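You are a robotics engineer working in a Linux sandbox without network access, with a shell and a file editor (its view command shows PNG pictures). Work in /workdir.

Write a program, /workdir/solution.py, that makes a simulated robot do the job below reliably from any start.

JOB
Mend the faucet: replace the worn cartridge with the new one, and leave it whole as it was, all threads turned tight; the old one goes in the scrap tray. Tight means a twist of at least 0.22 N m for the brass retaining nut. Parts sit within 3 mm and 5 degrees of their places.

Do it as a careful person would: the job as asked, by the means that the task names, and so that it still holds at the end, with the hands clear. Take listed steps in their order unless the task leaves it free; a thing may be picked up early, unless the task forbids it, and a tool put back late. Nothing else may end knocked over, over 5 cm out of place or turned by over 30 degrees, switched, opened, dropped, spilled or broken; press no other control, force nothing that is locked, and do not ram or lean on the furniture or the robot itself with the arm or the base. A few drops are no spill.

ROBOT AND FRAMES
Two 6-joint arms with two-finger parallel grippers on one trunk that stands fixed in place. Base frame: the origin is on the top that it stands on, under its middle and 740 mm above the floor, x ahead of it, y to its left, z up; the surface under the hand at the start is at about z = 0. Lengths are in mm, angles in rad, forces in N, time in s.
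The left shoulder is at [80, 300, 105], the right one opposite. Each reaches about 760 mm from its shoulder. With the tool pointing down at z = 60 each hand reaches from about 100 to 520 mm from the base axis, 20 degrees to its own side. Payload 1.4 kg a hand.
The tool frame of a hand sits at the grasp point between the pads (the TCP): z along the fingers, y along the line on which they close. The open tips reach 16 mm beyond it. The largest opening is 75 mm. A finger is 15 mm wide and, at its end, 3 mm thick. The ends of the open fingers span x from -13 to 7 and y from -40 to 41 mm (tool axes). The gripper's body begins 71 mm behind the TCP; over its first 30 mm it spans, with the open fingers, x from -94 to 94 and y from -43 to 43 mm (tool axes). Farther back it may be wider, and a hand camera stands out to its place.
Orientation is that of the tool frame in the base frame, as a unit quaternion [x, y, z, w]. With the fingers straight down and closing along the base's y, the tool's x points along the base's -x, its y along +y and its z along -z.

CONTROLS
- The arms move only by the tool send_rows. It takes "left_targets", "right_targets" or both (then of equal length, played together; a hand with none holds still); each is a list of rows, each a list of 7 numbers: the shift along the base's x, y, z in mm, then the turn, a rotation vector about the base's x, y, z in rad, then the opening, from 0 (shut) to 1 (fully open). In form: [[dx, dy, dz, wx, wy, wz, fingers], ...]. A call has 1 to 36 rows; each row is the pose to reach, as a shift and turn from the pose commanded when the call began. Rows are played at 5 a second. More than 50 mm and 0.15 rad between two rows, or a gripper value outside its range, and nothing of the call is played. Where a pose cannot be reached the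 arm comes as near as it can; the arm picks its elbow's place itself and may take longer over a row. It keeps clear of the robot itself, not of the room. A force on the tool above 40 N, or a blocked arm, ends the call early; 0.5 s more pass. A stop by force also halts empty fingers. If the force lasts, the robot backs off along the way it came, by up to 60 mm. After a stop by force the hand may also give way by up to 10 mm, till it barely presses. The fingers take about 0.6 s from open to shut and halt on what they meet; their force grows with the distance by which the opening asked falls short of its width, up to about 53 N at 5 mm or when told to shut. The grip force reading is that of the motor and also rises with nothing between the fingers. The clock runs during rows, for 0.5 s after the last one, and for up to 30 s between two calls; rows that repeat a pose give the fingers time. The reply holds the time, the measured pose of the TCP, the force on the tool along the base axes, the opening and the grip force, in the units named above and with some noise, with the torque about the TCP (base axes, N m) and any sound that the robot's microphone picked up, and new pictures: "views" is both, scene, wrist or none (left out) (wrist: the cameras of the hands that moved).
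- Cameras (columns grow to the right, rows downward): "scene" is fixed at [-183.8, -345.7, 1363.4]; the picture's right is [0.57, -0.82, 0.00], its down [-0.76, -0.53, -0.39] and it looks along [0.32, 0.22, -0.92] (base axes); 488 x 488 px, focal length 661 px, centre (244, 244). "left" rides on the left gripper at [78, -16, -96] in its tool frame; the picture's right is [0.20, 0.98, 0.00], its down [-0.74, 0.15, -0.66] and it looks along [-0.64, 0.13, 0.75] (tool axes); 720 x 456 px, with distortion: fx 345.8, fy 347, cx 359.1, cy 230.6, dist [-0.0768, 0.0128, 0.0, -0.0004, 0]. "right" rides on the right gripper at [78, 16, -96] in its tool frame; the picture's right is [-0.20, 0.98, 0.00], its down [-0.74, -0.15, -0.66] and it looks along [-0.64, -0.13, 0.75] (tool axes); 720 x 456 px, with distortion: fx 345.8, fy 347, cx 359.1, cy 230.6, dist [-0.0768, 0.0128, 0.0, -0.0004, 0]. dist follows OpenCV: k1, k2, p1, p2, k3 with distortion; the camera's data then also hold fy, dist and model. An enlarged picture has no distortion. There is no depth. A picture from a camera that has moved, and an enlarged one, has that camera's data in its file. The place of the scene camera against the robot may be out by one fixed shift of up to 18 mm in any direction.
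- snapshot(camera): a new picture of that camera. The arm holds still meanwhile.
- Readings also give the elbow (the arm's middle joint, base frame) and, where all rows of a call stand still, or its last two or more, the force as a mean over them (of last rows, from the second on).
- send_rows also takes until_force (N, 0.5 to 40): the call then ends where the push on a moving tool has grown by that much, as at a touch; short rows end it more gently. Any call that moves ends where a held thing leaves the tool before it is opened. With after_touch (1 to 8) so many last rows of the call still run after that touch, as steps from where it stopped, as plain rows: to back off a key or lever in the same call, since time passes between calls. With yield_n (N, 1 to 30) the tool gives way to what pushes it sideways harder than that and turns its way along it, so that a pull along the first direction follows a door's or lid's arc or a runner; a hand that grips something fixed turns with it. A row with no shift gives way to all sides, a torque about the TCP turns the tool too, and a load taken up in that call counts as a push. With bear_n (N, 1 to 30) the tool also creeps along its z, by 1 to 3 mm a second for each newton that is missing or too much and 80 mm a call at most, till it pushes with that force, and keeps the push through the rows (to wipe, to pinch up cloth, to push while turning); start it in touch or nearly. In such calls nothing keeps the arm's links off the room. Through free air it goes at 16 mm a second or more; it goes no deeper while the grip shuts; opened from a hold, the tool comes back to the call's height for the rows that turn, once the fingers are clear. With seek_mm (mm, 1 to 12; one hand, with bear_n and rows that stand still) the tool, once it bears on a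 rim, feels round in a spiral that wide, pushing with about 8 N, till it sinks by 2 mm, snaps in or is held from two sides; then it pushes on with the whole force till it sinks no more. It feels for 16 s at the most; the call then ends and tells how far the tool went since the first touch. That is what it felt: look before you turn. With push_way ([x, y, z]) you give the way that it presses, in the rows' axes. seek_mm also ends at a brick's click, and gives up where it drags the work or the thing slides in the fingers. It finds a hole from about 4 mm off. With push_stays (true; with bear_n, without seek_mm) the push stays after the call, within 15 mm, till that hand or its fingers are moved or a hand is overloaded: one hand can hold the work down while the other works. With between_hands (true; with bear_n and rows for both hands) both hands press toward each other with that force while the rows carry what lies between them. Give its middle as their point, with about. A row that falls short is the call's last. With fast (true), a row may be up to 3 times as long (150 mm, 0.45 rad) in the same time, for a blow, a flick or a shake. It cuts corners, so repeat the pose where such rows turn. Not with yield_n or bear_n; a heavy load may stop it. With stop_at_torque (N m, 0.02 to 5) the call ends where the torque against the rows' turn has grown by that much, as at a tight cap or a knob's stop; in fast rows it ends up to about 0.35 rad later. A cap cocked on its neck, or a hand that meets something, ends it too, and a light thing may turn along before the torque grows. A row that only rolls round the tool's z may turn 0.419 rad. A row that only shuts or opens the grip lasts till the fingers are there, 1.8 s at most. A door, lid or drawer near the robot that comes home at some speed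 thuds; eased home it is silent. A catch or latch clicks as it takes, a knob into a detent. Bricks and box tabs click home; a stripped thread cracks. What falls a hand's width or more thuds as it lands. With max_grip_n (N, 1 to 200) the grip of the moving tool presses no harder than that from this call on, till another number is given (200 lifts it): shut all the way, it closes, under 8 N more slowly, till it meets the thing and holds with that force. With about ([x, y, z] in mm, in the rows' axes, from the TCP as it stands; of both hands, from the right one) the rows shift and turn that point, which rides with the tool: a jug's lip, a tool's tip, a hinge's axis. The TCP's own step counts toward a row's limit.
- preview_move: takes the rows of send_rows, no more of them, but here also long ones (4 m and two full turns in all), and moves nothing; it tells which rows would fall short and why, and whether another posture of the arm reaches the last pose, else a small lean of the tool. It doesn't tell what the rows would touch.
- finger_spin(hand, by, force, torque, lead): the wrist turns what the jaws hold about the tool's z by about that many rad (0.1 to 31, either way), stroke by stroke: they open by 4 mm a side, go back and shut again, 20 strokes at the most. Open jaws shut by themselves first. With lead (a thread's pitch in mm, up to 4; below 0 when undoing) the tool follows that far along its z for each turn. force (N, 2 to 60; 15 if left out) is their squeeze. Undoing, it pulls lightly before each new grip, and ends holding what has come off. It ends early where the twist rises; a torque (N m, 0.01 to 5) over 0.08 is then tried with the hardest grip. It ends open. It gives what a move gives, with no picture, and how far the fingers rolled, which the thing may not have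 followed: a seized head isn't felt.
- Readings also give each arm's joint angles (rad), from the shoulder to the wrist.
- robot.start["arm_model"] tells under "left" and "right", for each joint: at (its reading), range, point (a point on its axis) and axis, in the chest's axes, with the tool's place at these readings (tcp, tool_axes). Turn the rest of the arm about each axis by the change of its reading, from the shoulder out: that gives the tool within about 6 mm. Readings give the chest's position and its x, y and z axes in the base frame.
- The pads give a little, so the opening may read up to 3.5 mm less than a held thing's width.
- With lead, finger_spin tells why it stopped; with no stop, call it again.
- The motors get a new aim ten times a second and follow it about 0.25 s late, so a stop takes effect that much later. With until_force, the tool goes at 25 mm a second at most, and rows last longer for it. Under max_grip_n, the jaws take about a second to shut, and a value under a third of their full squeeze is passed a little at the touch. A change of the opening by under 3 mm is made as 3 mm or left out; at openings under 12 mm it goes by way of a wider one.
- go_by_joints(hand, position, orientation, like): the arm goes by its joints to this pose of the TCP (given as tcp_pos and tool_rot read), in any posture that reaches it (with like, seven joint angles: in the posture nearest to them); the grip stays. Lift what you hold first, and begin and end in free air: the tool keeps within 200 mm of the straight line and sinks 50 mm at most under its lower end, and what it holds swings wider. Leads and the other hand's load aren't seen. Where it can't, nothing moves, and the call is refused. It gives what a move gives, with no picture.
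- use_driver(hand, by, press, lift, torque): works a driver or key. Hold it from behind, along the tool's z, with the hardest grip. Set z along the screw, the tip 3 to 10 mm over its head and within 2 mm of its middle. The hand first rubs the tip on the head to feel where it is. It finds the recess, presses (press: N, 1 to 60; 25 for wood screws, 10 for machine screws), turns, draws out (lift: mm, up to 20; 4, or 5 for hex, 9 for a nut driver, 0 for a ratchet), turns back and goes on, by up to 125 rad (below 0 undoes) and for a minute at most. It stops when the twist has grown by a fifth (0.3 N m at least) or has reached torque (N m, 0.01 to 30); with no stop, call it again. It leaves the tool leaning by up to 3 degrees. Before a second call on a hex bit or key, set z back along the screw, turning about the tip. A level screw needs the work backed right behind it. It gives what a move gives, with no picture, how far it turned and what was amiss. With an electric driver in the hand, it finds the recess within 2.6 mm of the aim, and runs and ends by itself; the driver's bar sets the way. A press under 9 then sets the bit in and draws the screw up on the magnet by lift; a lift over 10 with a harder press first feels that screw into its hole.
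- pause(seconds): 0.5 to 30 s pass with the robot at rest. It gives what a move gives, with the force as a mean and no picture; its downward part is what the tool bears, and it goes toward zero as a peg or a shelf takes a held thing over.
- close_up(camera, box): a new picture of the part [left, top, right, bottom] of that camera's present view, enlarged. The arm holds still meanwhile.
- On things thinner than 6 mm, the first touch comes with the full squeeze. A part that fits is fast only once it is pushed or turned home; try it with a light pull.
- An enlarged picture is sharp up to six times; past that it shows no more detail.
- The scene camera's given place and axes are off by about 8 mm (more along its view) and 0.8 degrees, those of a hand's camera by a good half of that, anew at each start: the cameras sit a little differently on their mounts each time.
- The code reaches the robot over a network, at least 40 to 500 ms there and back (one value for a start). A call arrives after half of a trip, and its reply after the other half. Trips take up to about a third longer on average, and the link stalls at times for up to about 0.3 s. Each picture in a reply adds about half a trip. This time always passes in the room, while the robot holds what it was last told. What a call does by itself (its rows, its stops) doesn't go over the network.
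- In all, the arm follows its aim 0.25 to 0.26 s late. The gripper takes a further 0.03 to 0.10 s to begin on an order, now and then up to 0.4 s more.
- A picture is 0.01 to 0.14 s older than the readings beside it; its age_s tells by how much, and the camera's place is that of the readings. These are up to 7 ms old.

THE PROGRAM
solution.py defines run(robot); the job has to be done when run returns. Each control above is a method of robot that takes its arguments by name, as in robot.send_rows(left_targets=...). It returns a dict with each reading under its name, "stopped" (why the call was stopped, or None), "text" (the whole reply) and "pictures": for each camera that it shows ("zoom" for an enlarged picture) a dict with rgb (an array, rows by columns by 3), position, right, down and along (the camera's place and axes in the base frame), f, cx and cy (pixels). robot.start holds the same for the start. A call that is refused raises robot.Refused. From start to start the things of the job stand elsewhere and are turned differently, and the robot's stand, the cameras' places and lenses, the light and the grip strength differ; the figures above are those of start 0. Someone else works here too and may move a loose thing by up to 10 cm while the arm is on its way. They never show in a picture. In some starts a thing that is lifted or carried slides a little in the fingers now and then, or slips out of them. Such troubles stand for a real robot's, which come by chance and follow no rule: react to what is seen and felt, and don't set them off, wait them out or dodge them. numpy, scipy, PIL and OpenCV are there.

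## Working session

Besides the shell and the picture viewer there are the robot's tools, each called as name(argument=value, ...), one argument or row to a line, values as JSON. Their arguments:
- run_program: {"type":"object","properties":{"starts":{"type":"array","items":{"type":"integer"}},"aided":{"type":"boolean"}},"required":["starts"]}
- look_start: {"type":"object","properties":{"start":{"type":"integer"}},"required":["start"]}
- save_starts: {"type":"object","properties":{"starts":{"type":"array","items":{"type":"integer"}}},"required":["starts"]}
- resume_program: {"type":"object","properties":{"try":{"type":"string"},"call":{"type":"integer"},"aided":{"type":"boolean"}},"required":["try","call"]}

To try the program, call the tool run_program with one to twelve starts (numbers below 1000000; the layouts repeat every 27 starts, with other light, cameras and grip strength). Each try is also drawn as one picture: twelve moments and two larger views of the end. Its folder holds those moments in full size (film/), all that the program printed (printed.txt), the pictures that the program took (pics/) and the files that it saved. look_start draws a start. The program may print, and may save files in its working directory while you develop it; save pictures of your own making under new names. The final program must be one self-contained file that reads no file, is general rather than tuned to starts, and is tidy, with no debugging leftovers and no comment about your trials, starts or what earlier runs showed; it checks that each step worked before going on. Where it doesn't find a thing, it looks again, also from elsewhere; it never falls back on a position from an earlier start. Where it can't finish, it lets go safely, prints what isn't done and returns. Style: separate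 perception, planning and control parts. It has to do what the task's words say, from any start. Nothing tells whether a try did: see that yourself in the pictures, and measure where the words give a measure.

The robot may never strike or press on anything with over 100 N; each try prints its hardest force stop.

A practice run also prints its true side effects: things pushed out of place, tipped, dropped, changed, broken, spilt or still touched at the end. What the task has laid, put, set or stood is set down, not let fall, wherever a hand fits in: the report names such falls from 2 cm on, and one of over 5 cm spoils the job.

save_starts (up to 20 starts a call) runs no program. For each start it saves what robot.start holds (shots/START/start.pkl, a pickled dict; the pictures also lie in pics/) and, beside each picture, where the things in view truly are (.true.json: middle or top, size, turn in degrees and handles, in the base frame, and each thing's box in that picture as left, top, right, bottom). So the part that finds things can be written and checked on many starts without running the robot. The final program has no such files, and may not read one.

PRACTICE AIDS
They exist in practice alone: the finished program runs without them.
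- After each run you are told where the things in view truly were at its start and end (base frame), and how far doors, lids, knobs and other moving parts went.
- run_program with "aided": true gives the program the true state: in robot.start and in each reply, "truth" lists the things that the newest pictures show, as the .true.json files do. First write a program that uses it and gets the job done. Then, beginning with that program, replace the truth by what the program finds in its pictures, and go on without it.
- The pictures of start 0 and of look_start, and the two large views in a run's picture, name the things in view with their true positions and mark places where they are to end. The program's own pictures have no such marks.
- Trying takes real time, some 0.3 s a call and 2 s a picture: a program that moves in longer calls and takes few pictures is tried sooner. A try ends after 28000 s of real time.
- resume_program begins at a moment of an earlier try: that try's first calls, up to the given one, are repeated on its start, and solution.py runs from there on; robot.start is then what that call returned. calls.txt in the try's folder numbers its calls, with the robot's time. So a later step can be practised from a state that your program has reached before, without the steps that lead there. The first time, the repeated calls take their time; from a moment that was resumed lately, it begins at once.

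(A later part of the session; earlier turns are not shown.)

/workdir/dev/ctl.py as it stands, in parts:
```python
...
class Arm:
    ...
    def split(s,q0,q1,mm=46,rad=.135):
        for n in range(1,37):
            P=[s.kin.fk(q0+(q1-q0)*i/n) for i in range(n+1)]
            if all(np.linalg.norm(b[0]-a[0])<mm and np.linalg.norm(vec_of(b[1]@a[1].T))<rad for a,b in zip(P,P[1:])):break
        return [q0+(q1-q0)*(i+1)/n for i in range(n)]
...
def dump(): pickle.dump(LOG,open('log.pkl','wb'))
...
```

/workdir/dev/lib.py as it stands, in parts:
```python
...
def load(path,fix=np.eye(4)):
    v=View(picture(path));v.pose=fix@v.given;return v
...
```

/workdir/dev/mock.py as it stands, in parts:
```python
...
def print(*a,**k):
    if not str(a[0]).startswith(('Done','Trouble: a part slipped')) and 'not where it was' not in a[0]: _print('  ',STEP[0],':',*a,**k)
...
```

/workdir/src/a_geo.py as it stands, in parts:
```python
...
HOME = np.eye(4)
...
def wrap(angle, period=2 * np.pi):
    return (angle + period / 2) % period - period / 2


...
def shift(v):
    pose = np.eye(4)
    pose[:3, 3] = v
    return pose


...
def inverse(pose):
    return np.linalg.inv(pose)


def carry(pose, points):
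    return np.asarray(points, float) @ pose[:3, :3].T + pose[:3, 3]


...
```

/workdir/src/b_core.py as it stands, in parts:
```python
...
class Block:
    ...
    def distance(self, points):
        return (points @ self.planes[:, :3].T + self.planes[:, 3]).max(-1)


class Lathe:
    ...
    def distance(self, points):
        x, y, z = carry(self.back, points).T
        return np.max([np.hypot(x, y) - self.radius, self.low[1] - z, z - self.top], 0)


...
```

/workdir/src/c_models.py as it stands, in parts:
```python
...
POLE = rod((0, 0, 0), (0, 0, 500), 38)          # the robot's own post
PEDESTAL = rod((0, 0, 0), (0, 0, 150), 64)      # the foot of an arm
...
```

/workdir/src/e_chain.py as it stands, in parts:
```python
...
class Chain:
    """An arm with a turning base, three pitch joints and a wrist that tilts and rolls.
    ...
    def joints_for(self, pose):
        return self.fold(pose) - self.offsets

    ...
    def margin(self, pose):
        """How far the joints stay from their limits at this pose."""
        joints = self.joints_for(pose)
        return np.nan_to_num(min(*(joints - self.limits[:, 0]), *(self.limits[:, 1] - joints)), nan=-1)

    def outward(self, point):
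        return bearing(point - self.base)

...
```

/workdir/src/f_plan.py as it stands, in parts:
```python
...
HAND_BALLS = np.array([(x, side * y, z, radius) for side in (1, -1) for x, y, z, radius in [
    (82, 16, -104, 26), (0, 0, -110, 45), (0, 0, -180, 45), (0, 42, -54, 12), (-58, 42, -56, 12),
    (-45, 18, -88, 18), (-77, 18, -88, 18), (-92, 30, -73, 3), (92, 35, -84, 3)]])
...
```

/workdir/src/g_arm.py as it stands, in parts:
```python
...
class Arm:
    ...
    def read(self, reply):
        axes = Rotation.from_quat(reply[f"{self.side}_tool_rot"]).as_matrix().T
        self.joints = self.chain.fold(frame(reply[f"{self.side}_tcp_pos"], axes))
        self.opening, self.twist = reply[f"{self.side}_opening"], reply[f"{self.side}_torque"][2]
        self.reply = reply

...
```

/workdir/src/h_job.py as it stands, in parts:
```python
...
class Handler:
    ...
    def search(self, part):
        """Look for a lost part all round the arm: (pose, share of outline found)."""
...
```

```bash
cd /workdir; cat > dev/t80.py <<'EOF'
exec(open('/workdir/dev/lib.py').read())
import re, collections
out,model=pickle.load(open('/workdir/runs/039_start0/x4.pkl','rb'))
ch={s:Chain(model[s],shift([0,0,105])) for s in ('left','right')}
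def parts(t):
    centres=carry(t,HAND_BALLS[:,:3]);res=[]
    for s,p in [(PEDESTAL,shift(ch['right'].base)),(POLE,HOME)]:
        g=s.distance(carry(inverse(p),centres))-HAND_BALLS[:,3];res.append((g.min(),g.argmin()))
    return res
rows=[]
for side,p,f,l,poses,t in out:
    if t=='no way': continue
    c=ch[side]
    m=re.search(r'fall short: row ([\d, ]+) \(row (\d+): (.*?);',t)
    bad=[int(x)-6 for x in m[1].split(',')] if m else []
    for k,T in enumerate(poses):
        (g,i),(g2,i2)=parts(T)
        first = bool(bad) and k==min(bad)
        if bad and k>min(bad): continue
        rows.append((side,first,g,i,g2,i2,np.linalg.norm(p-c.base),np.degrees(wrap(f-c.outward(p))),np.degrees(l),T[2,3],c.margin(T),m[3] if m else '',c.joints_for(T),T))
pickle.dump(rows,open('/tmp/rows.pkl','wb'))
print(len(rows), sum(r[1] for r in rows))
# first refused rows, largest model clearance first
ref=sorted([r for r in rows if r[1]],key=lambda r:-min(r[2],r[4]))
for r in ref[:70]:
    print(r[0][0],'ped %.0f/%d post %.0f/%d r %.0f rel %4.0f lean %3.0f z %3.0f margin %.2f'%r[2:11],r[11][-14:],np.round(r[12],2))
EOF
python3 dev/t80.py
```

```text
5820 242
l ped 72/3 post 110/2 r 499 rel  -45 lean  28 z 185 margin 0.05  the other arm [ 1.43  0.77  0.55  1.39  1.21 -0.78]
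r ped 68/3 post 127/16 r 175 rel  110 lean   0 z 185 margin 0.03  the shoulder) [ 1.   -0.55  2.    1.5   1.57 -1.67]
r ped 63/3 post 134/16 r 150 rel  110 lean   0 z 185 margin 0.03  the shoulder) [ 1.05 -0.73  2.08  1.51  1.57 -1.62]
r ped 48/4 post 96/15 r 175 rel  110 lean -28 z 155 margin 0.04  the shoulder) [ 1.43 -0.33  2.14  1.5   2.03 -1.2 ]
r ped 47/4 post 108/15 r 175 rel  110 lean -14 z 155 margin 0.05  the shoulder) [ 1.24 -0.4   2.08  1.49  1.81 -1.43]
r ped 45/12 post 56/8 r 163 rel  -90 lean -14 z  25 margin 0.56 e robot's body [ 0.91 -0.21  2.49  0.97  1.35  1.09]
r ped 45/12 post 46/0 r 163 rel  -90 lean   0 z  25 margin 0.43 e robot's body [ 1.12 -0.34  2.51  0.97  1.57  1.31]
r ped 37/3 post 136/16 r 130 rel  110 lean   0 z 155 margin 0.03  the shoulder) [ 1.1  -0.77  2.2   1.5   1.57 -1.57]
l ped 36/13 post 44/0 r 455 rel   45 lean   0 z  15 margin 0.17 e robot's body [1.38 0.95 0.88 1.32 1.57 0.72]
r ped 36/13 post 47/0 r 163 rel -110 lean -14 z  35 margin 0.50 e robot's body [ 0.86 -0.37  2.56  1.    1.33  1.39]
r ped 35/3 post 93/2 r 150 rel   90 lean -28 z  25 margin 0.14 e robot's body [ 1.41 -0.04  2.48  1.02  1.95 -0.85]
r ped 34/3 post 57/16 r 149 rel   70 lean   0 z  65 margin 0.07 e robot's body [ 1.48 -0.39  2.37  1.15  1.57 -0.97]
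r ped 34/12 post 135/0 r 95 rel  -70 lean   0 z 154 margin 0.03 e robot's body [ 0.39 -0.89  2.2   1.51  1.57  0.86]
r ped 34/12 post 186/9 r 95 rel  -70 lean   0 z 154 margin 0.03 e robot's body [-0.66 -0.89  2.2   1.51  1.57  0.86]
r ped 34/13 post 40/0 r 149 rel  -90 lean  28 z  55 margin 0.06 e robot's body [ 1.49 -0.4   2.42  1.26  2.04  1.86]
r ped 33/3 post 108/15 r 150 rel   90 lean -14 z  15 margin 0.29 e robot's body [ 1.26 -0.23  2.55  0.94  1.78 -1.05]
r ped 31/12 post 77/8 r 149 rel  -90 lean -14 z  65 margin 0.35 e robot's body [ 0.72 -0.33  2.4   1.19  1.36  1.05]
r ped 31/4 post 113/16 r 150 rel  110 lean -14 z 155 margin 0.03  the shoulder) [ 1.32 -0.55  2.16  1.51  1.81 -1.34]
r ped 31/12 post 59/0 r 149 rel  -90 lean   0 z  65 margin 0.36 e robot's body [ 0.94 -0.45  2.41  1.18  1.57  1.28]
r ped 139/8 post 28/4 r 275 rel   50 lean -14 z  15 margin 0.12 e robot's body [ 1.43  0.4   1.87  1.07  1.72 -0.67]
r ped 26/12 post 312/17 r 150 rel -110 lean -28 z  45 margin 0.46 e robot's body [-1.09 -0.28  2.57  1.08  1.13  1.08]
r ped 25/12 post 79/2 r 149 rel  -70 lean  28 z  35 margin 0.06 e robot's body [ 1.49 -0.51  2.56  1.05  2.06  1.48]
r ped 25/3 post 101/16 r 149 rel   70 lean  28 z  65 margin 0.35 e robot's body [ 0.96 -0.53  2.45  1.18  1.08 -1.48]
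r ped 35/13 post 25/0 r 163 rel -110 lean   0 z  35 margin 0.41 e robot's body [ 1.11 -0.43  2.52  1.05  1.57  1.65]
r ped 25/13 post 303/9 r 150 rel -110 lean -14 z  25 margin 0.44 e robot's body [-0.87 -0.4   2.62  0.99  1.33  1.34]
r ped 96/0 post 24/4 r 240 rel   30 lean -14 z  15 margin 0.14 e robot's body [ 1.41  0.34  1.95  1.08  1.66 -0.38]
r ped 23/13 post 73/0 r 149 rel -110 lean -14 z  65 margin 0.35 e robot's body [ 0.65 -0.47  2.48  1.18  1.33  1.34]
r ped 22/13 post 47/0 r 149 rel -110 lean   0 z  55 margin 0.36 e robot's body [ 0.93 -0.51  2.48  1.17  1.57  1.62]
l ped 20/6 post 96/2 r 455 rel  -45 lean   0 z  95 margin 0.04  the other arm [ 1.51  0.87  0.69  1.5   1.57 -0.72]
r ped 36/9 post 20/4 r 180 rel  -30 lean -14 z  15 margin 0.14 e robot's body [1.41 0.13 2.21 1.02 1.49 0.35]
r ped 19/0 post 176/3 r 95 rel  -10 lean -28 z  65 margin 0.18 e robot's body [0.65 0.   2.27 1.36 1.53 0.07]
r ped 19/0 post 156/4 r 95 rel   10 lean -28 z  65 margin 0.18 e robot's body [ 0.85  0.    2.27  1.36  1.61 -0.07]
r ped 19/0 post 135/6 r 95 rel   30 lean -28 z  65 margin 0.19 e robot's body [ 1.04 -0.03  2.3   1.35  1.68 -0.21]
r ped 19/0 post 135/4 r 115 rel   30 lean -28 z  65 margin 0.19 e robot's body [ 1.01  0.04  2.23  1.35  1.69 -0.23]
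r ped 19/0 post 109/6 r 115 rel   50 lean -28 z  65 margin 0.21 e robot's body [ 1.19 -0.02  2.28  1.32  1.77 -0.39]
r ped 19/0 post 269/8 r 95 rel   10 lean -28 z  65 margin 0.18 e robot's body [-0.2   0.    2.27  1.36  1.61 -0.07]
r ped 18/0 post 96/6 r 130 rel   70 lean -28 z  35 margin 0.23 e robot's body [ 1.32  0.01  2.39  1.14  1.86 -0.59]
r ped 17/2 post 78/16 r 163 rel   50 lean  28 z  35 margin 0.38 e robot's body [ 1.17 -0.58  2.6   0.88  1.14 -1.03]
r ped 17/12 post 151/0 r 95 rel  -50 lean   0 z 125 margin 0.06 e robot's body [ 0.48 -0.57  2.23  1.48  1.57  0.61]
r ped 17/3 post 132/7 r 95 rel   50 lean   0 z 125 margin 0.06 e robot's body [ 1.02 -0.57  2.23  1.48  1.57 -0.6 ]
r ped 17/3 post 134/7 r 95 rel   70 lean   0 z 125 margin 0.03 e robot's body [ 1.11 -0.61  2.25  1.5   1.57 -0.86]
r ped 17/12 post 215/9 r 95 rel  -50 lean   0 z 125 margin 0.06 e robot's body [-0.57 -0.57  2.23  1.48  1.57  0.6 ]
r ped 17/3 post 265/4 r 95 rel   50 lean   0 z 125 margin 0.06 e robot's body [-0.03 -0.57  2.23  1.48  1.57 -0.61]
r ped 17/3 post 248/4 r 95 rel   70 lean   0 z 125 margin 0.03 e robot's body [ 0.06 -0.61  2.25  1.5   1.57 -0.86]
r ped 17/0 post 28/7 r 163 rel   10 lean -14 z  15 margin 0.11 e robot's body [ 1.44  0.1   2.25  1.03  1.6  -0.11]
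r ped 17/0 post 109/6 r 130 rel   70 lean -14 z  35 margin 0.34 e robot's body [ 1.21 -0.23  2.46  1.09  1.74 -0.75]
r ped 16/3 post 98/6 r 115 rel   70 lean -28 z  65 margin 0.18 e robot's body [ 1.37 -0.11  2.36  1.3   1.84 -0.55]
r ped 58/0 post 16/4 r 204 rel   10 lean -14 z  15 margin 0.13 e robot's body [ 1.42  0.24  2.08  1.06  1.6  -0.12]
r ped 16/3 post 125/7 r 130 rel   70 lean   0 z  25 margin 0.50 e robot's body [ 1.03 -0.42  2.56  1.01  1.57 -0.94]
r ped 16/3 post 95/2 r 130 rel   90 lean -28 z  55 margin 0.07 e robot's body [ 1.48 -0.17  2.45  1.2   1.93 -0.78]
r ped 15/3 post 164/4 r 95 rel   10 lean  14 z 125 margin 0.15 e robot's body [ 0.75 -0.76  2.28  1.38  1.53 -0.16]
r ped 15/3 post 150/7 r 95 rel   50 lean  14 z 125 margin 0.09 e robot's body [ 0.77 -0.74  2.27  1.45  1.39 -0.84]
r ped 15/12 post 192/9 r 95 rel  -50 lean  14 z 125 margin 0.09 e robot's body [-0.32 -0.74  2.27  1.45  1.75  0.84]
r ped 15/3 post 239/0 r 95 rel   10 lean  14 z 125 margin 0.15 e robot's body [-0.3  -0.76  2.28  1.38  1.53 -0.17]
r ped 15/3 post 265/4 r 95 rel   50 lean  14 z 125 margin 0.09 e robot's body [-0.28 -0.74  2.27  1.45  1.39 -0.84]
r ped 14/12 post 162/8 r 95 rel  -50 lean -14 z 125 margin 0.03 e robot's body [ 0.35 -0.47  2.22  1.51  1.46  0.46]
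r ped 14/12 post 230/9 r 95 rel  -50 lean -14 z 125 margin 0.03 e robot's body [-0.71 -0.47  2.22  1.51  1.46  0.46]
r ped 14/3 post 123/7 r 95 rel   50 lean -14 z 125 margin 0.03 e robot's body [ 1.16 -0.47  2.22  1.51  1.68 -0.46]
r ped 14/3 post 263/4 r 95 rel   50 lean -14 z 125 margin 0.03 e robot's body [ 0.1  -0.47  2.22  1.51  1.68 -0.46]
r ped 14/3 post 134/16 r 115 rel  110 lean   0 z 125 margin 0.03  the shoulder) [ 1.14 -0.72  2.29  1.51  1.57 -1.53]
r ped 13/3 post 109/15 r 130 rel   90 lean -14 z  45 margin 0.23 e robot's body [ 1.32 -0.37  2.51  1.13  1.78 -0.99]
r ped 13/12 post 92/0 r 130 rel  -90 lean  14 z  55 margin 0.32 e robot's body [ 0.73 -0.56  2.48  1.22  1.81  1.55]
r ped 13/12 post 142/0 r 130 rel  -90 lean -14 z  35 margin 0.45 e robot's body [ 0.18 -0.35  2.54  1.08  1.37  0.99]
r ped 13/3 post 148/16 r 130 rel   90 lean  14 z  55 margin 0.32 e robot's body [ 0.77 -0.56  2.48  1.22  1.33 -1.55]
r ped 13/3 post 274/7 r 130 rel   90 lean  14 z  45 margin 0.36 e robot's body [-0.28 -0.56  2.52  1.17  1.33 -1.55]
r ped 13/12 post 243/9 r 130 rel  -90 lean  14 z  45 margin 0.36 e robot's body [-0.32 -0.56  2.52  1.17  1.81  1.55]
r ped 172/8 post 13/4 r 308 rel   50 lean -14 z  25 margin 0.03 e robot's body [ 1.52  0.49  1.68  1.16  1.73 -0.68]
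l ped 12/9 post 109/0 r 484 rel   90 lean   0 z  65 margin 0.04 e robot's body [1.39 0.95 0.68 1.5  1.57 1.48]
r ped 66/17 post 12/4 r 201 rel  -50 lean -14 z  35 margin 0.12 e robot's body [1.43 0.11 2.15 1.08 1.43 0.61]
r ped 12/1 post 157/4 r 95 rel   10 lean -14 z  95 margin 0.13 e robot's body [ 0.83 -0.28  2.26  1.41  1.59 -0.09]
```

```bash
cd /workdir; cat > dev/t81.py <<'EOF'
exec(open('/workdir/dev/lib.py').read())
rows=pickle.load(open('/tmp/rows.pkl','rb'))
out,model=pickle.load(open('/workdir/runs/039_start0/x4.pkl','rb'))
ch={s:Chain(model[s],shift([0,0,105])) for s in ('left','right')}
print(ch['right'].base, ch['right'].points)
rows=[r for r in rows if not r[1] or 'body' in r[11]]
y=np.array([r[1] for r in rows]);C=np.array([carry(r[13],HAND_BALLS[:,:3]) for r in rows]);R=HAND_BALLS[:,3]
ped=np.array([r[2] for r in rows]);post=np.array([r[4] for r in rows])
far=(ped>20)
print('far',far.sum(),y[far].sum())
best=[]
for x0 in range(-60,61,10):
  for z0 in range(0,200,15):
    for L in (100,150,200,250,300):
      d=C-np.array([x0,0,z0]);d[...,1]=np.maximum(np.abs(d[...,1])-L,0)
      g=(np.linalg.norm(d,axis=2)-R).min(1)
      th=g[far&y].max()
      best.append(((g[far&~y]<=th).sum(),x0,z0,L,round(th)))
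print(sorted(best)[:10])
EOF
python3 dev/t81.py
```

```text
[  60. -300.    0.] [[  60.   -300.     64.1 ]
 [  80.   -299.98  105.  ]
 [ 196.01 -300.01  342.2 ]
 [ 447.52 -299.95  360.4 ]
 [ 487.08 -299.99  286.41]
 [ 447.61 -300.    251.08]]
far 4442 38
[(np.int64(1772), 30, 90, 300, 113), (np.int64(1801), 40, 90, 300, 108), (np.int64(1810), 10, 75, 300, 136), (np.int64(1823), 20, 90, 300, 121), (np.int64(1829), 0, 75, 300, 142), (np.int64(1833), 50, 90, 300, 104), (np.int64(1835), 20, 75, 300, 131), (np.int64(1855), -10, 75, 300, 149), (np.int64(1864), 30, 75, 300, 126), (np.int64(1875), -20, 75, 300, 155)]
```

View /workdir/start0/pics/000_scene.png

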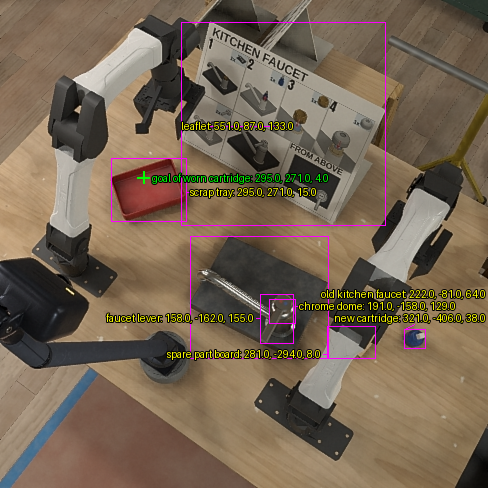

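```bash
cd /workdir; cat > dev/t81.py <<'EOF'
exec(open('/workdir/dev/lib.py').read())
rows=pickle.load(open('/tmp/rows.pkl','rb'))
rows=[r for r in rows if not r[1] or 'body' in r[11]]
y=np.array([r[1] for r in rows]);C=np.array([carry(r[13],HAND_BALLS[:,:3]) for r in rows]);R=HAND_BALLS[:,3]
ped=np.array([r[2] for r in rows]);post=np.array([r[4] for r in rows])
for th in (5,10,15,20,25,30): print(th,'refused beyond',(y&(ped>th)&(post>th)).sum(),'ok lost',(~y&((ped<=th)|(post<=th))).sum(), 'of',y.sum(),(~y).sum())
res=[]
for pt in (10,14,18):
 for qt in (5,15,30):
  base=(ped<=pt)|(post<=qt)
  for x0 in (40,60,80):
   for z0 in range(0,130,15):
    for L in (0,30,60,90,120):
      d=C-np.array([x0,-300,z0]);d[...,1]=np.maximum(np.abs(d[...,1])-L,0)
      g=(np.linalg.norm(d,axis=2)-R).min(1)
      for th in range(30,130,5):
        no=base|(g<=th)
        res.append((10*(y&~no).sum()+(~y&no).sum(),(y&~no).sum(),(~y&no).sum(),pt,qt,x0,z0,L,th))
for r in sorted(res)[:12]: print([int(v) for v in r])
EOF
python3 dev/t81.py; grep -n "out of reach\|would meet\|fall" runs/037_start101/calls.txt | head -20; cat runs/037_start101/printed.txt
```

```text
5 refused beyond 101 ok lost 688 of 230 5578
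10 refused beyond 72 ok lost 1047 of 230 5578
15 refused beyond 47 ok lost 1307 of 230 5578
20 refused beyond 22 ok lost 1637 of 230 5578
25 refused beyond 14 ok lost 1912 of 230 5578
30 refused beyond 12 ok lost 2209 of 230 5578
[1466, 31, 1156, 14, 5, 60, 75, 60, 60]
[1485, 38, 1105, 14, 5, 60, 75, 60, 55]
[1494, 41, 1084, 14, 5, 60, 45, 60, 65]
[1499, 32, 1179, 14, 5, 40, 60, 30, 95]
[1500, 33, 1170, 14, 5, 80, 90, 90, 30]
[1500, 35, 1150, 14, 5, 80, 90, 60, 45]
[1500, 43, 1070, 14, 5, 60, 30, 60, 70]
[1506, 41, 1096, 14, 5, 80, 90, 60, 40]
[1506, 42, 1086, 10, 5, 60, 120, 0, 80]
[1507, 40, 1107, 14, 5, 60, 90, 60, 50]
[1509, 35, 1159, 14, 5, 60, 60, 60, 65]
[1509, 41, 1099, 14, 5, 60, 60, 60, 60]
Done: stand the new cartridge up.
Done: take the lever off.
Done: take the dome off.
Done: unscrew the nut.
Done: take the worn cartridge out.
Done: put the new cartridge in.
Trouble: the nut is not where it was.
Trouble: a pose is out of reach.
Trouble: a pose is out of reach.
Trouble: a pose is out of reach.
Trouble: a pose is out of reach.
Trouble: a pose is out of reach.
Trouble: a pose is out of reach.
Stopped: a pose is out of reach. Not done: screw the nut on tight, put the dome on, put the lever on, see the worn cartridge in the tray.
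```

```bash
cd /workdir; wc -l runs/037_start101/calls.txt; tail -75 runs/037_start101/calls.txt | cut -c1-220; grep -n "def are_alike" -A8 src/*.py; cat dev/t77.py
```

```text
402 runs/037_start101/calls.txt
328 585.1 s snapshot
329 585.4 s close_up
330 588.0 s send_rows
331 590.5 s send_rows
332 591.4 s go_by_joints
333 597.1 s send_rows
334 597.3 s snapshot
335 604.7 s send_rows
336 604.9 s snapshot
337 605.1 s close_up
338 613.2 s send_rows
339 614.1 s send_rows
340 614.2 s snapshot
341 614.5 s close_up
342 620.4 s send_rows
343 620.5 s snapshot
344 620.8 s close_up
345 623.2 s send_rows
346 625.7 s send_rows
347 626.6 s go_by_joints
348 628.3 s send_rows
349 628.5 s snapshot
350 635.9 s send_rows
351 636.1 s snapshot
352 636.4 s close_up
353 644.4 s send_rows
354 645.3 s send_rows
355 645.4 s snapshot
356 645.7 s close_up
357 651.2 s send_rows
358 652.5 s send_rows
359 653.4 s go_by_joints
360 659.0 s send_rows
361 660.2 s send_rows
362 661.1 s go_by_joints
363 666.4 s send_rows
364 667.5 s send_rows
365 668.4 s go_by_joints
366 674.8 s send_rows
367 675.0 s snapshot
368 675.2 s close_up
369 677.9 s send_rows
370 680.4 s send_rows
371 681.3 s go_by_joints
372 687.0 s send_rows
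373 687.2 s snapshot
374 694.7 s send_rows
375 694.8 s snapshot
376 695.1 s close_up
377 703.2 s send_rows
378 704.1 s send_rows
379 704.2 s snapshot
380 704.5 s close_up
381 720.8 s send_rows
382 721.0 s snapshot
383 721.2 s close_up
384 723.5 s send_rows
385 726.0 s send_rows
386 726.9 s go_by_joints
387 728.6 s send_rows
388 728.8 s snapshot
389 736.4 s send_rows
390 736.5 s snapshot
391 736.8 s close_up
392 745.1 s send_rows
393 746.0 s send_rows
394 746.1 s snapshot
395 746.4 s close_up
396 759.3 s send_rows
397 760.4 s send_rows
398 761.3 s go_by_joints
399 766.6 s send_rows
400 767.7 s send_rows
401 768.6 s go_by_joints
402 773.9 s send_rows
src/a_geo.py:101:def are_alike(a, b):
src/a_geo.py-102-    return np.all(gaps_between(a, b) < (25, 0.4))
src/a_geo.py-103-
src/a_geo.py-104-
src/a_geo.py-105-def moved(pose, step):
src/a_geo.py-106-    """The pose after a shift and a turn about its own origin, both in base axes."""
src/a_geo.py-107-    return shift(step[:3]) @ turn(step[3:], place(pose)) @ pose
src/a_geo.py-108-
src/a_geo.py-109-
exec(open('/workdir/dev/off.py').read())
job=load_job('036_start74',330);w=job.world;N=w.nut
print([(p.name,p.bulk.round(),type(p.carrier).__name__) for p in w.parts])
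N.put(w.table,shift([154,-215,0])@turn(Z*104*DEG)@N.rest)
for k in range(12):
    m=plan_move(w,N,turns_of(w.faucet.pose,ALL_ROUND))
    if not m: print(None);break
    t=N.pose@m.grip.tool;print(m.chain.base[1],'%.2f'%m.cost,place(t),t[:3,2],m.chain.joints_for(t),m.goal is not None and place(m.goal).round(),'%.0f'%clearance(t,obstacles_for(w,N)));N.tried.append(t)
```

```bash
cd /workdir; cat dev/mock.py; cat dev/mocks.sh; cat dev/dbg.py
```

```text
import sys
exec(open('/workdir/dev/lib.py').read())
class Refused(Exception): pass
class Mock:
    Refused=Refused
    def __init__(s,n,seed=0):
        s.start=start(n);s.T=T=truth_of(n);s.F=F=T['F'];s.rng=rng=np.random.default_rng(n+seed*100);s.t=0;s.calls=0;s.pics=0;s.mingap=(1e9,'')
        s.c={h:Chain(s.start['arm_model'][h],shift([0,0,105])) for h in('left','right')}
        s.cmd={h:tool_of(s.start,h) for h in s.c};s.q={h:s.c[h].fold(s.cmd[h]) for h in s.c};s.open={h:75. for h in s.c};s.held={h:None for h in s.c};s.tw=0
        s.mount={h:inverse(s.cmd[h])@View(s.start['pictures'][h]).given for h in s.c}
        c=T['new cartridge'];a=rng.uniform(0,6.28)
        C=shift(c['centre'])@turn(Z*a)@turn(Y*c['tilt']*DEG)@shift(-Z*116.5)
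        s.P=dict(lever=F.copy(),dome=F.copy(),nut=F@turn(Z*rng.uniform(0,6)),worn=F.copy(),new=C);s.spin=rng.uniform(0,6.28)
        s.K=dict(lever=Lever,dome=Dome,nut=Nut,worn=Cartridge,new=Cartridge);s.turns=4.;s.snapped={'lever','dome','worn'}
        t=T['scrap tray'];s.tray=shift(np.array(t['centre'])*[1,1,0])@turn(Z*t['yaw']*DEG)
        s.seed=seed;s.first=C;s.n=n;s.rows=0;s.slips=sorted(rng.integers(5,420,3 if 0<seed<100 else 0));s.moves=list(rng.integers(3,12,1 if 0<seed<100 else 0));s.events=[];s.far=0;s.armgap=999
    def land(s,n,near,far,fall):
        K=s.K[n];rng=s.rng
        for _ in range(300):
            xy=(near+rng.uniform(0,far)*heading(rng.uniform(0,6.3)))*(1,1,0);f=carry(inverse(s.F),xy);d=SLAB.distance(f+15*Z);far+=.5
            if np.hypot(*f[:2])<56 or abs(d)<20 and d>-14.9 or -20<max(abs(f[0]+70)-120,abs(f[1]-40)-90)<22 or xy[0]<110 or xy[0]>450 or abs(xy[1])>500 or min(np.linalg.norm(xy-c.base) for c in s.c.values())<130: continue
            if any(np.linalg.norm((carry(s.P[m],s.K[m].solids[0].middle)-xy)[:2])<48 for m in s.P if m!=n): continue
            break
        FALLS=[y for x,y in K.falls[1:]];g=30*(d<0);i=rng.integers(0 if K is not Cartridge else 1,len(FALLS)+1) if fall else 0;a=rng.uniform(0,6.3)
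        if i==0: s.P[n]=shift(xy+g*Z)@turn(Z*a)@K.rest
        else:
            L=K.solids[0];h=L.top-L.middle[2] if FALLS[i-1]==180 else L.radius
            s.P[n]=shift(xy+(g+h)*Z)@turn(Z*a)@turn(Y*FALLS[i-1]*DEG)@(np.eye(4) if K is Lever else turn(Z*rng.uniform(0,6)))@shift(-L.middle)
        if s.seed>=100 and n=='lever' and not s.events:
            while 1:
                xy=np.array([rng.uniform(-40,110),rng.uniform(-150,150),0]);a=bearing(place(s.F)-xy)+rng.uniform(-.5,.5);i=2;g=0
                s.P[n]=shift(xy+11.5*Z)@turn(Z*(a+np.pi/2))@turn(Y*np.pi)@shift(-155.5*Z)
                pts=carry(s.P[n],[[0,y,160] for y in(0,-40,-80)])
                if np.hypot(*pts.T[:2]).min()>60 and SLAB.distance(carry(inverse(s.F),pts)).min()>15: break
        s.snapped.discard(n);s.events.append(f"{n}{'' if i==0 else FALLS[i-1]}@{xy[0]:.0f},{xy[1]:.0f},{g}");G.append('<'+s.events[-1]+'>')
    def taken(s):
        if os.path.exists(f'dev/taken/{s.n}.npy'): return np.load(f'dev/taken/{s.n}.npy')
        m=np.zeros(GRID.shape[:2],bool)
        def rect(p,a,b): m[np.all(np.abs(carry(inverse(p),GRID)[...,:2])<(a/2+10,b/2+10),-1)]=True
        rect(s.tray,110,150);rect(s.F@shift([-70,40,0]),260,200);rect(s.first@shift(Z*116)*np.array([[0,0,0,1]]*4)+np.diag([1,1,1,0]),80,80)
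        for k,a,b in(('spare part board',90,90),('leaflet',420,193)):
            if k in s.T: rect(shift(s.T[k]['centre'])@turn(Z*s.T[k]['yaw']*DEG),a,b)
        m|=(GRID[...,1]>490)|(GRID[...,1]<-550)|(GRID[...,0]<100)
        return m
    def reply(s,stopped=None,text=''):
        if stopped: s.cmd={h:s.tool(h) for h in s.c}
        r=dict(t=s.t,stopped=stopped,text=text,pictures={})
        for h,c in s.c.items():
            p=c.unfold(s.q[h])[2];r[h+'_tcp_pos']=place(p);r[h+'_tool_rot']=Rotation.from_matrix(p[:3,:3]).as_quat();r[h+'_opening']=s.open[h];r[h+'_torque']=[0,0,s.tw];r[h+'_joint angles']=[0]*7;r[h+'_ft_force']=[0]*3;r[h+'_gripper_force']=0
        return r
    def tool(s,h): return s.c[h].unfold(s.q[h])[2]
    def go_by_joints(s,hand,position,orientation,like):
        s.cmd[hand]=frame(position,Rotation.from_quat(orientation).as_matrix().T);s.q[hand]=s.c[hand].fold(s.cmd[hand]);s.calls+=1;s.t+=1;return s.reply()
    def send_rows(s,views,fast=False,stop_at_torque=None,**k):
        (key,rows),=k.items();h=key.split('_')[0];c=s.c[h];o=s.cmd[h];s.calls+=1;s.t+=.9;text='';assert len(rows)<=36;prev=o
        for row in rows:
            s.t+=.2;s.cmd[h]=p=moved(o,np.array(row[:6]));d=difference(p,prev);prev=p
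            assert np.linalg.norm(d[:3])<=50*(1+2*fast) and np.linalg.norm(d[3:])<=.15*(1+2*fast),d
            a=c.fold(p)+np.array([0,-1,-2.5,0,0,0])*1e-3;assert np.isfinite(a).all()
            old=s.tool(h);s.q[h]=np.clip(s.q[h],a-Arm.FRICTION-300*Arm.FRICTION_PER_MM,a+Arm.FRICTION+300*Arm.FRICTION_PER_MM);tool=s.tool(h);s.tw=0
            if row[6]>0 and s.held[h]:
                n=s.held[h][0];s.held[h]=None
                if n=='nut' and s.turns<=0 and np.linalg.norm(place(inverse(s.F)@s.P[n]))<9: s.P[n]=raised(s.F@turn(Z*yaw_of(inverse(s.F)@s.P[n])),6)
            if row[6]>0: s.open[h]=row[6]*75
            elif not s.held[h]:
                s.open[h]=0;s.t+=.6
                for n in s.P:
                    x=carry(inverse(s.P[n])@tool,PAD);K=s.K[n]
                    top=(inverse(s.P[n])@tool)[2,2]<-.55
                    if n=='lever' and abs(x[0])<6 and -85<x[1]<-50 and abs(x[2]-162)<9: s.held[h]=(n,inverse(tool)@s.P[n]);s.open[h]=15;break
                    if np.hypot(*x[:2])<5 and (K.tips+2<x[2]<K.tips+12 if top else abs(x[2]-K.waist[0])<5):
                        s.held[h]=(n,inverse(tool)@s.P[n]);s.open[h]=K.width if top else K.waist[1]
                        if n=='nut' and top:
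                            e=wrap(facing_of(inverse(s.P[n])@tool)-np.pi/6,np.pi/3)
                            if abs(e)>.2: print('   nut gripped off flats',e);s.open[h]=36
                        break
            if s.held[h] and np.linalg.norm(place(tool)-place(old))>3 and not(s.held[h][0]=='nut' and s.turns>0 and np.linalg.norm(place(inverse(s.F)@s.P['nut']))<9) and not all(s.held.values()):
                s.rows+=1
                if s.seed>=100 and s.held[h][0]=='lever' and not s.events: s.slips=[0]
                if s.slips and s.rows>=s.slips[0]:
                    s.slips.pop(0);n=s.held[h][0];s.held[h]=None;s.open[h]=0;s.land(n,place(tool),60,True);s.cmd[h]=tool
                    return s.reply('the held thing left the tool')
            if s.held[h]:
                n,g=s.held[h];K=s.K[n];new=tool@g;L=inverse(s.F)@new;L0=inverse(s.F)@s.P[n];dz=0;stop=False;da=wrap(yaw_of(L)-yaw_of(L0));cut=0
                on=np.hypot(*carry(L0,Z*125)[:2])<8 and L[2,3]<K.gates[0]-7 and tilt_of(L)<.5
                if on:
                    lift=carry(L,Z*125)[2]-125
                    if n=='nut':
                        if s.turns>0 or(lift<6.5 and da<-.05):
                            s.turns=max(s.turns-da/2/np.pi,0);dz=6-1.5*s.turns-lift if s.turns>0 else 0
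                            if s.turns>4.0001: cut=(s.turns-4)*2*np.pi;s.turns=4.
                        else: dz=max(6-lift,0)
                    else:
                        if n=='new':
                            s.spin+=da
                            if n not in s.snapped and abs(wrap(s.spin))<6*DEG and lift<3: s.snapped.add(n)
                            if n in s.snapped and wrap(s.spin)>4*DEG: cut=4*DEG-wrap(s.spin);s.spin=4*DEG
                        elif lift<-20 and n not in s.snapped: s.snapped.add(n);text='heard: snap'
                        if lift>6: s.snapped.discard(n)
                        dz=max((0 if n in s.snapped else K.landing)-lift,0)
                else:
                    low=min(carry(new,[[0,0,-K.rest[2,3]],[0,0,110] if K is Cartridge else [0,0,150]])[:,2]-[0 if tilt_of(new)<.5 else 17,17 if K is Cartridge else -99]) if n!='lever' else carry(new,[0,-18,144])[2]
                    if tilt_of(new)>.5 and K is not Cartridge: low=carry(new,K.solids[0].middle)[2]-10
                    dz=max((4 if np.linalg.norm(place(new)[:2]-place(s.tray)[:2])<80 else 0)-low,0)
                if dz or cut:
                    if on: tool=s.F@raised(turn(Z*(yaw_of(L)+cut)),lift+dz)@inverse(g) if np.isfinite(c.fold(s.F@raised(turn(Z*(yaw_of(L)+cut)),lift+dz)@inverse(g))).all() else tool
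                    else: tool=raised(tool,dz)
                    s.q[h]=c.fold(tool);s.tw=8*cut
                s.P[n]=tool@g
                if stop_at_torque and abs(s.tw)>stop_at_torque: s.cmd[h]=tool;return s.reply('the torque grew')
            obs=[([NOZZLE]+FAUCET,s.F),([POLE],HOME)]+[(s.K[n].solids,s.P[n]) for n in s.P]
            g=clearance(s.tool(h),obs)
            B=[carry(s.tool(k),HAND_BALLS[:,:3]) for k in s.c];s.far=max(s.far,round((B[1][:,0]+HAND_BALLS[:,3]).max()) if s.calls>20 and s.tool('right')[1,3]<-330 else 0)
            s.armgap=min(s.armgap,round((np.linalg.norm(B[0][:,None]-B[1],axis=2)-HAND_BALLS[:,3]-HAND_BALLS[:,3:]).min()))
            if g<s.mingap[0]: s.mingap=(round(g,1),len(G),h[0],min((clearance(s.tool(h),[o]),k) for k,o in zip(['table','faucet','pole',*s.P],[([],HOME),*obs]))[1],s.held[h] and s.held[h][0],place(s.tool(h)).round())
        return s.reply(text=text)
    def snapshot(s,camera):
        s.pics+=1;s.t+=.6;p=s.tool(camera)@s.mount[camera];d=dict(s.start['pictures'][camera]);d.update(position=place(p),right=p[:3,0],down=p[:3,1],along=p[:3,2]);return dict(pictures={camera:d})
    def close_up(s,camera,box): return dict(pictures=dict(zoom=s.snapshot(camera)['pictures'][camera]))
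STEP=['']
def fake_locate(self,solids,guesses,reach,depth,spread,others=(),tries=3):
    if SLAB in solids: return M.F,.8
    g=guesses[0];mid=middle_of(solids)
    d,n=min((np.linalg.norm(carry(M.P[n],mid)-carry(g,mid)),n) for n in M.P if M.K[n].solids is solids)
    if d>reach+depth+8 or M.P[n][:3,2]@g[:3,2]<.8: return g,.1
    p=M.P[n]
    if n=='nut': e=yaw_of(inverse(p)@g);p=p@turn(Z*(e-wrap(e,np.pi/3)))
    elif n!='lever': p=p@turn(Z*yaw_of(inverse(p)@g))
    return p,.8
Sight.locate=fake_locate;HandCamera.calibrate=lambda *a:None
find_faucet=lambda sights,solids:(M.F,.8,sights[4]);find_tray=lambda sights:M.tray;clutter=lambda s:M.taken();coloured_cells=lambda g,c:np.linalg.norm((GRID-place(M.P['new']@shift(Z*100)))[...,:2],axis=2)<20
def key(part): return part.name.split()[0]
def suspects(self,part,sight,earlier):
    p=carry(M.P[key(part)],part.solids[0].middle);v=sight.views[0];u=v.project(p)
    return [p] if v.shows(u,25) and sight.open_pixels()[int(u[1]),int(u[0])] else []
World.suspects=suspects
def identify(self,part,sight,point):
    p=M.P[key(part)]
    if np.linalg.norm(part.bulk_at(p)-point)>40: return None,0.
    if part.name in('lever','nut'): return p,.8
    return max((p@turn(Z*a) for a in np.arange(0,6.28,.03)),key=lambda q:-q[2,0]),.8
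World.identify=identify
_vp=viewpoints
def viewpoints(w,c,e,p,st):
    o=_vp(w,c,e,p,st)
    if not o or gaps_between(*o)[1]<.2: G.append(f'VP{p.round()}{o and gaps_between(*o)[1]:.1f}' if o else f'NOVP{p.round()}')
    return o
_pick=Handler.pick
def pick(self,part,grip):
    M.picks=getattr(M,'picks',0)+1
    if M.moves and M.picks>=M.moves[0] and part.middle[2]<70: M.moves.pop();M.land(key(part),part.middle,100,False)
    return _pick(self,part,grip)
Handler.pick=pick
_att=Job.attempt
def att(self,step):
    STEP[0]=[n for n,_ in self.steps()][att.i];att.i+=1;return _att(self,step)
Job.attempt=att
_print=print
def print(*a,**k):
    if not str(a[0]).startswith(('Done','Trouble: a part slipped')) and 'not where it was' not in a[0]: _print('  ',STEP[0],':',*a,**k)
_grasp=Handler.grasp
def grasp(self,part,grip,**k):
    G.append(f"{self.arm.side[0]}{part.name[0]}{round(np.arccos(np.clip(-grip.tool[2,2],-1,1))/DEG)}"+('H' if k else ''));return _grasp(self,part,grip,**k)
Handler.grasp=grasp
_sd=Handler.set_down
def sd(self,part,goal):
    p=carry(goal,part.solids[0].middle);G.append(f"({p[0]:.0f},{p[1]:.0f})");return _sd(self,part,goal)
Handler.set_down=sd
if __name__=='__main__':
  for n in map(int,sys.argv[2:]):
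    M=Mock(n,int(sys.argv[1]));att.i=0;G=[];t=time.time();run(M)
    ok=M.turns>3.9 and len(M.snapped)==3 and np.linalg.norm((carry(M.P['worn'],Z*100)-place(M.tray))[:2])<80
    _print(n,'OK' if ok else 'FAIL','%.0fs'%(time.time()-t),'t=%.0f'%M.t,float(M.mingap[0]),M.far,M.armgap,' '.join(G),*([M.mingap[1:],G[M.mingap[1]-2:M.mingap[1]+1]] if M.mingap[0]<-5 else []),flush=True)
cd /workdir;export OMP_NUM_THREADS=1 OPENBLAS_NUM_THREADS=1;(python3 dev/mock.py $1 $(seq 0 13) > /tmp/m1.txt 2>&1 &  python3 dev/mock.py $1 $(seq 14 26) > /tmp/m2.txt 2>&1; wait); cat /tmp/m1.txt /tmp/m2.txt | uniq | cut -c1-${2:-200}


# ---- development logging -------------------------------------------------
import pickle, json, os, time, builtins, traceback
D = dict(n=0, t=0.0, truth=None, fits=[], calls=[], job=None)
LOGF = open("log.txt", "w")
CFG = json.load(open("/workdir/dev/cfg.json"))
def fmt(v, n=1): return "[" + " ".join(f"{x:.{n}f}" for x in np.ravel(v)) + "]"
def print(*a): LOGF.write(f"{D['n']} t={D['t']:.0f} " + " ".join(map(str, a)) + "\n"); LOGF.flush()
def dfmt(a, b): return fmt(difference(a, b) * [1, 1, 1, 57.3, 57.3, 57.3])
class Spy:
    def __init__(s, r): s.r, s.start, s.Refused = r, r.start, r.Refused
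    def __getattr__(s, name):
        def call(**k):
            r = getattr(s.r, name)(**k); D["n"] += 1; D["t"] = r.get("t", D["t"])
            if r.get("truth"): D["truth"] = r["truth"]
            for p in r.get("pictures", {}).values(): p["n"] = D["n"]
            odd = [l for l in r["text"].split("\n") if not l.startswith(("left_", "right_", "chest", "t:")) and "joints allow" not in l]
            if odd and name not in ("snapshot", "close_up"): print("    !", name, " | ".join(odd)[:300])
            D["calls"].append((D["n"], name, {a: b for a, b in r.items() if a not in ("pictures", "text")}))
            return r
        return call
def wrapm(cls, name, after):
    f = getattr(cls, name)
    def g(s, *a, **k):
        out = f(s, *a, **k); after(s, out, *a, **k); return out
    setattr(cls, name, g)
wrapm(View, "__init__", lambda s, o, p: vars(s).update(n=p.get("n", 0), raw=p))
def sname(solids):
    return "+".join(n for n in ("FAUCET", "CARTRIDGE", "NUT", "DOME", "LEVER") if globals()[n][0] in solids)
def after_locate(s, out, solids, guesses, reach, depth, spread, others=(), tries=3):
    D["last"] = out
    D["fits"].append(dict(solids=sname(solids), guesses=guesses[:30], reach=reach, depth=depth, spread=spread, others=[(sname(a), b) for a, b in others],
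                          views=[(v.n, v.pose) for v in s.views], tool=s.tool, opening=s.opening, out=out, truth=D["truth"], side=int(s.camera.chain.base[1] > 0)))
    if reach != 48 and tuple(spread[:3]) not in ((15, 15, 15), (8, 8, 8)):
        m = shift(Z * 130 if SLAB in solids else middle_of(solids))
        print("      fit", sname(solids), "r%d" % reach, "%.2f" % out[1], dfmt(out[0] @ m, guesses[len(guesses) // 2 if reach == 36 else 0] @ m))
wrapm(Sight, "locate", after_locate)
TN = {"lever": "faucet lever", "dome": "chrome dome", "nut": "brass retaining nut"}
def truth(part):
    T = {t["name"]: t for t in D["truth"] or []}; t = T.get(TN.get(part.name, part.name))
    return t and f"T {t['centre']} yaw {t['yaw']} tilt {t['tilt']} z {t['foot_top_z']}"
wrapm(World, "see", lambda s, o, part, sight: print("    see", part.name, o, fmt(part.middle), "tilt %.0f" % (tilt_of(part.pose) / DEG), truth(part) or ""))
wrapm(World, "gauge", lambda s, o, part, sight: print("    gauge", part.name, "lift %.1f yaw %.1f" % (o[0], o[1] / DEG), truth(part) or ""))
wrapm(Arm, "settle", lambda s, o, pose: print("    settle", dfmt(s.pose, s.chain.within_reach(pose, s.pivot)), "sag", fmt(s.sag * 1e3)))
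wrapm(Arm, "slide", lambda s, o, pose, step=6, push=0: print("    slide z=%.1f" % pose[2, 3], "push", push, dfmt(s.pose, s.chain.within_reach(pose, s.pivot)), "f", fmt(s.reply[s.side + "_ft_force"], 0)))
wrapm(Arm, "travel", lambda s, o, pose: print("    travel", s.side, fmt(place(pose), 0), dfmt(s.pose, s.chain.within_reach(pose, s.pivot))))
wrapm(Arm, "shut", lambda s, o, w, leeway=2.5: print("    shut", w, s.opening, s.reply[s.side + "_gripper_force"]))
wrapm(Arm, "roll", lambda s, o, a: print("    roll %.3f" % a, "twist", s.twist, "j6 %.3f" % s.joints[5]))
wrapm(Handler, "stroke", lambda s, o, part, *a, **k: print("    stroke", o, "lift %.1f" % part.lift, "twist", s.arm.twist, "open", s.arm.opening, dfmt(s.arm.pose, turning_pose(part, a[1]))))
wrapm(Handler, "press_home", lambda s, o, part: print("    pressed f", fmt(s.arm.reply[s.arm.side + "_ft_force"], 0), "lift", fmt((inverse(s.world.faucet.pose) @ part.pose @ shift(Z * 140))[:3, 3] - Z * 140)))
wrapm(Handler, "meet_faucet", lambda s, o: print("  offsets", fmt(s.arm.chain.offsets / DEG), fmt(place(s.world.faucet.steady))))
def before(cls, name, text):
    f = getattr(cls, name)
    def g(s, *a, **k):
        print(" ", name, text(s, *a, **k)); return f(s, *a, **k)
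    setattr(cls, name, g)
def lean_of(grip): return np.arccos(np.clip(-grip.tool[2, 2], -1, 1)) / DEG
before(Handler, "pick", lambda s, part, grip: f"{s.arm.side} {part.name} lean {lean_of(grip):.0f}{" ROUGH" * bool(grip.leeway > 3)} at {fmt(part.middle, 0)} tilt {tilt_of(part.pose) / DEG:.0f}")
before(Handler, "lift_off", lambda s, part: "take " + part.name)
before(Handler, "take_over", lambda s, part, giver: part.name)
before(Handler, "set_down", lambda s, part, goal: f"{part.name} {fmt(carry(goal, part.solids[0].middle), 0)}")
before(Handler, "line_up", lambda s, part, yaw, lift, tol, nudge: f"{part.name} {lift} nudge {fmt(nudge)}")
before(Handler, "search", lambda s, part: s.arm.side + " " + part.name)
wrapm(World, "suspects", lambda s, o, part, *a: print("    suspects", *[fmt(p, 0) for p in o], truth(part) or ""))
wrapm(World, "identify", lambda s, o, part, sights, point: print("    identify", [g.pictures[0].n for g in sights], fmt(point, 0), "%.2f" % o[1], "" if o[0] is None else fmt(carry(o[0], middle_of(part.solids)), 0) + " tilt %.0f" % (tilt_of(o[0]) / DEG), truth(part) or ""))
wrapm(World, "novelty", lambda s, o, *a: print("    novelty %.2f" % o))
wrapm(Handler, "look_for_tray", lambda s, o: print("    tray", fmt(place(s.world.tray), 0), fmt(o, 0), [t["centre"] for t in D["truth"] or [] if "tray" in t["name"]]))
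_play = Arm.play
def play(s, aims, stride=46, **k):
    job = D["job"]; part = next((p for p in job.world.parts if p.carrier is s), None)
    if D["drops"] and s.held_width and part and s.pose[2, 3] > 150 and part.middle[2] > 130 and not all(a.held_width for a in job.arms) and D["rng"].random() < CFG.get("chance", 0.1) \
            and not (job.world.is_on_faucet(part.bulk) and part.middle[2] < 175):
        D["drops"] -= 1; toss = D["rng"].random() < CFG.get("toss", 0) and not isinstance(part, Cartridge); drops, D["drops"] = D["drops"], 0
        if toss:
            spot = carry(free_places(job.world, s.chain, part, part.rest)[0], part.solids[0].middle) * (1, 1, 0); out = s.chain.outward(spot)
            s.travel(hand_pose(s.chain.base + 290 * heading(out * 0.5) + 215 * Z, out * 0.5, D["rng"].uniform(75, 112) * DEG))
        else: _play(s, aims[:D["rng"].integers(1, len(aims) + 1)], stride, **k)
        D["drops"] = drops; print("  TESTDROP", part.name, "toss" * toss, fmt(place(s.pose), 0))
        s.held_width, s.fingers = 0.0, 1.0; _play(s, [s.aim] * 4); s.fingers = 0.0; _play(s, [s.aim])
        raise Dropped("a part was let slip")
    return _play(s, aims, stride, **k)
Arm.play = play
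ARMF = ("aim", "aim_known", "sag", "fingers", "held_width", "pivot", "retired")
def dump_state(job, index):
    w = job.world
    if w.table.taken is None: return
    who = [w.faucet, w.table, *job.arms, None]
    if not os.path.exists("stations.pkl"):
        pickle.dump([[(g.pictures[0].raw, g.opening) for g in a.stations] for a in job.arms], open("stations.pkl", "wb"))
    S = dict(index=index, arms=[dict({k: getattr(a, k) for k in ARMF}, offsets=a.chain.offsets, cam={k: v for k, v in vars(a.camera).items() if k != "chain"}) for a in job.arms],
             faucet={k: v for k, v in vars(w.faucet).items() if k != "chains"}, taken=w.table.taken, tray=w.tray, parts=[(who.index(p.carrier), p.local) for p in w.parts],
             start={k: v for k, v in D["start"].items() if k in ("arm_model", "chest position", "chest axes")})
    pickle.dump(S, open(f"state_{D['n']}.pkl", "wb"))
def load_state(robot, path):
    S = pickle.load(open(path, "rb")); stations = pickle.load(open(os.path.dirname(path) + "/stations.pkl", "rb"))
    robot.start = dict(pickle.load(open("/workdir/shots/0/start.pkl", "rb")), **S["start"]); D["start"] = robot.start
    job = Job(robot); w = job.world; reply = robot.r.start if "left_tcp_pos" in robot.r.start else robot.pause(seconds=0.5)
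    for a, s, st in zip(job.arms, S["arms"], stations):
        a.chain.offsets = s.pop("offsets"); vars(a.camera).update(s.pop("cam")); vars(a).update(s); a.read(reply)
        a.stations = [Sight(a.camera, p, o) for p, o in st]
    vars(w.faucet).update(S["faucet"]); w.table.taken, w.tray = S["taken"], S["tray"]
    for p, (i, l) in zip(w.parts, S["parts"]): p.carrier, p.local = [w.faucet, w.table, *job.arms, None][i], l
    return job, S["index"]
_run, _Job = run, Job
def run(robot):
    global Job
    robot = Spy(robot); D["start"] = robot.start; t0 = time.time(); first = 0
    if "arm_model" in robot.start and robot.start.get("t", 0) < 1:
        job = _Job(robot); pickle.dump({k: v for k, v in robot.start.items() if k != "pictures"}, open("start.pkl", "wb"))
    else:
        D["n"] = int(CFG["state"].split("_")[-1][:-4]); job, first = load_state(robot, CFG["state"])
    D["rng"] = np.random.default_rng(int(1e6 * abs(job.arms[0].joints.sum())) + CFG.get("seed", 0))
    D["drops"] = CFG.get("drops", 0) * (D["rng"].random() < CFG.get("share", 1))
    D["job"] = job; steps = job.steps()[first:CFG.get("last", 99)]; job.steps = lambda: list(steps); att = job.attempt; done = []
    def attempt(step):
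        def logged():
            dump_state(job, first + len(done))
            try: return step()
            except Trouble: raise
            except Exception: print("BUG", traceback.format_exc()); raise
        att(logged); done.append(1)
    job.attempt = attempt; Job = lambda robot: job
    try: _run(robot)
    except Exception: print(traceback.format_exc())
    if len(done) < len(steps):
        with suppress(Exception):
            robot.snapshot(camera="scene"); robot.close_up(camera="scene", box=[150, 150, 488, 488])
    pickle.dump({k: D[k] for k in ("fits", "calls")}, open("log.pkl", "wb"))
    L = open("log.txt").read()
    builtins.print(f"{len(done)}/{len(steps)} troubles {L.count('Trouble:')} tests {L.count('TESTDROP')} bugs {L.count('BUG')} t={D['t']:.0f} real {time.time() - t0:.0f}")
```

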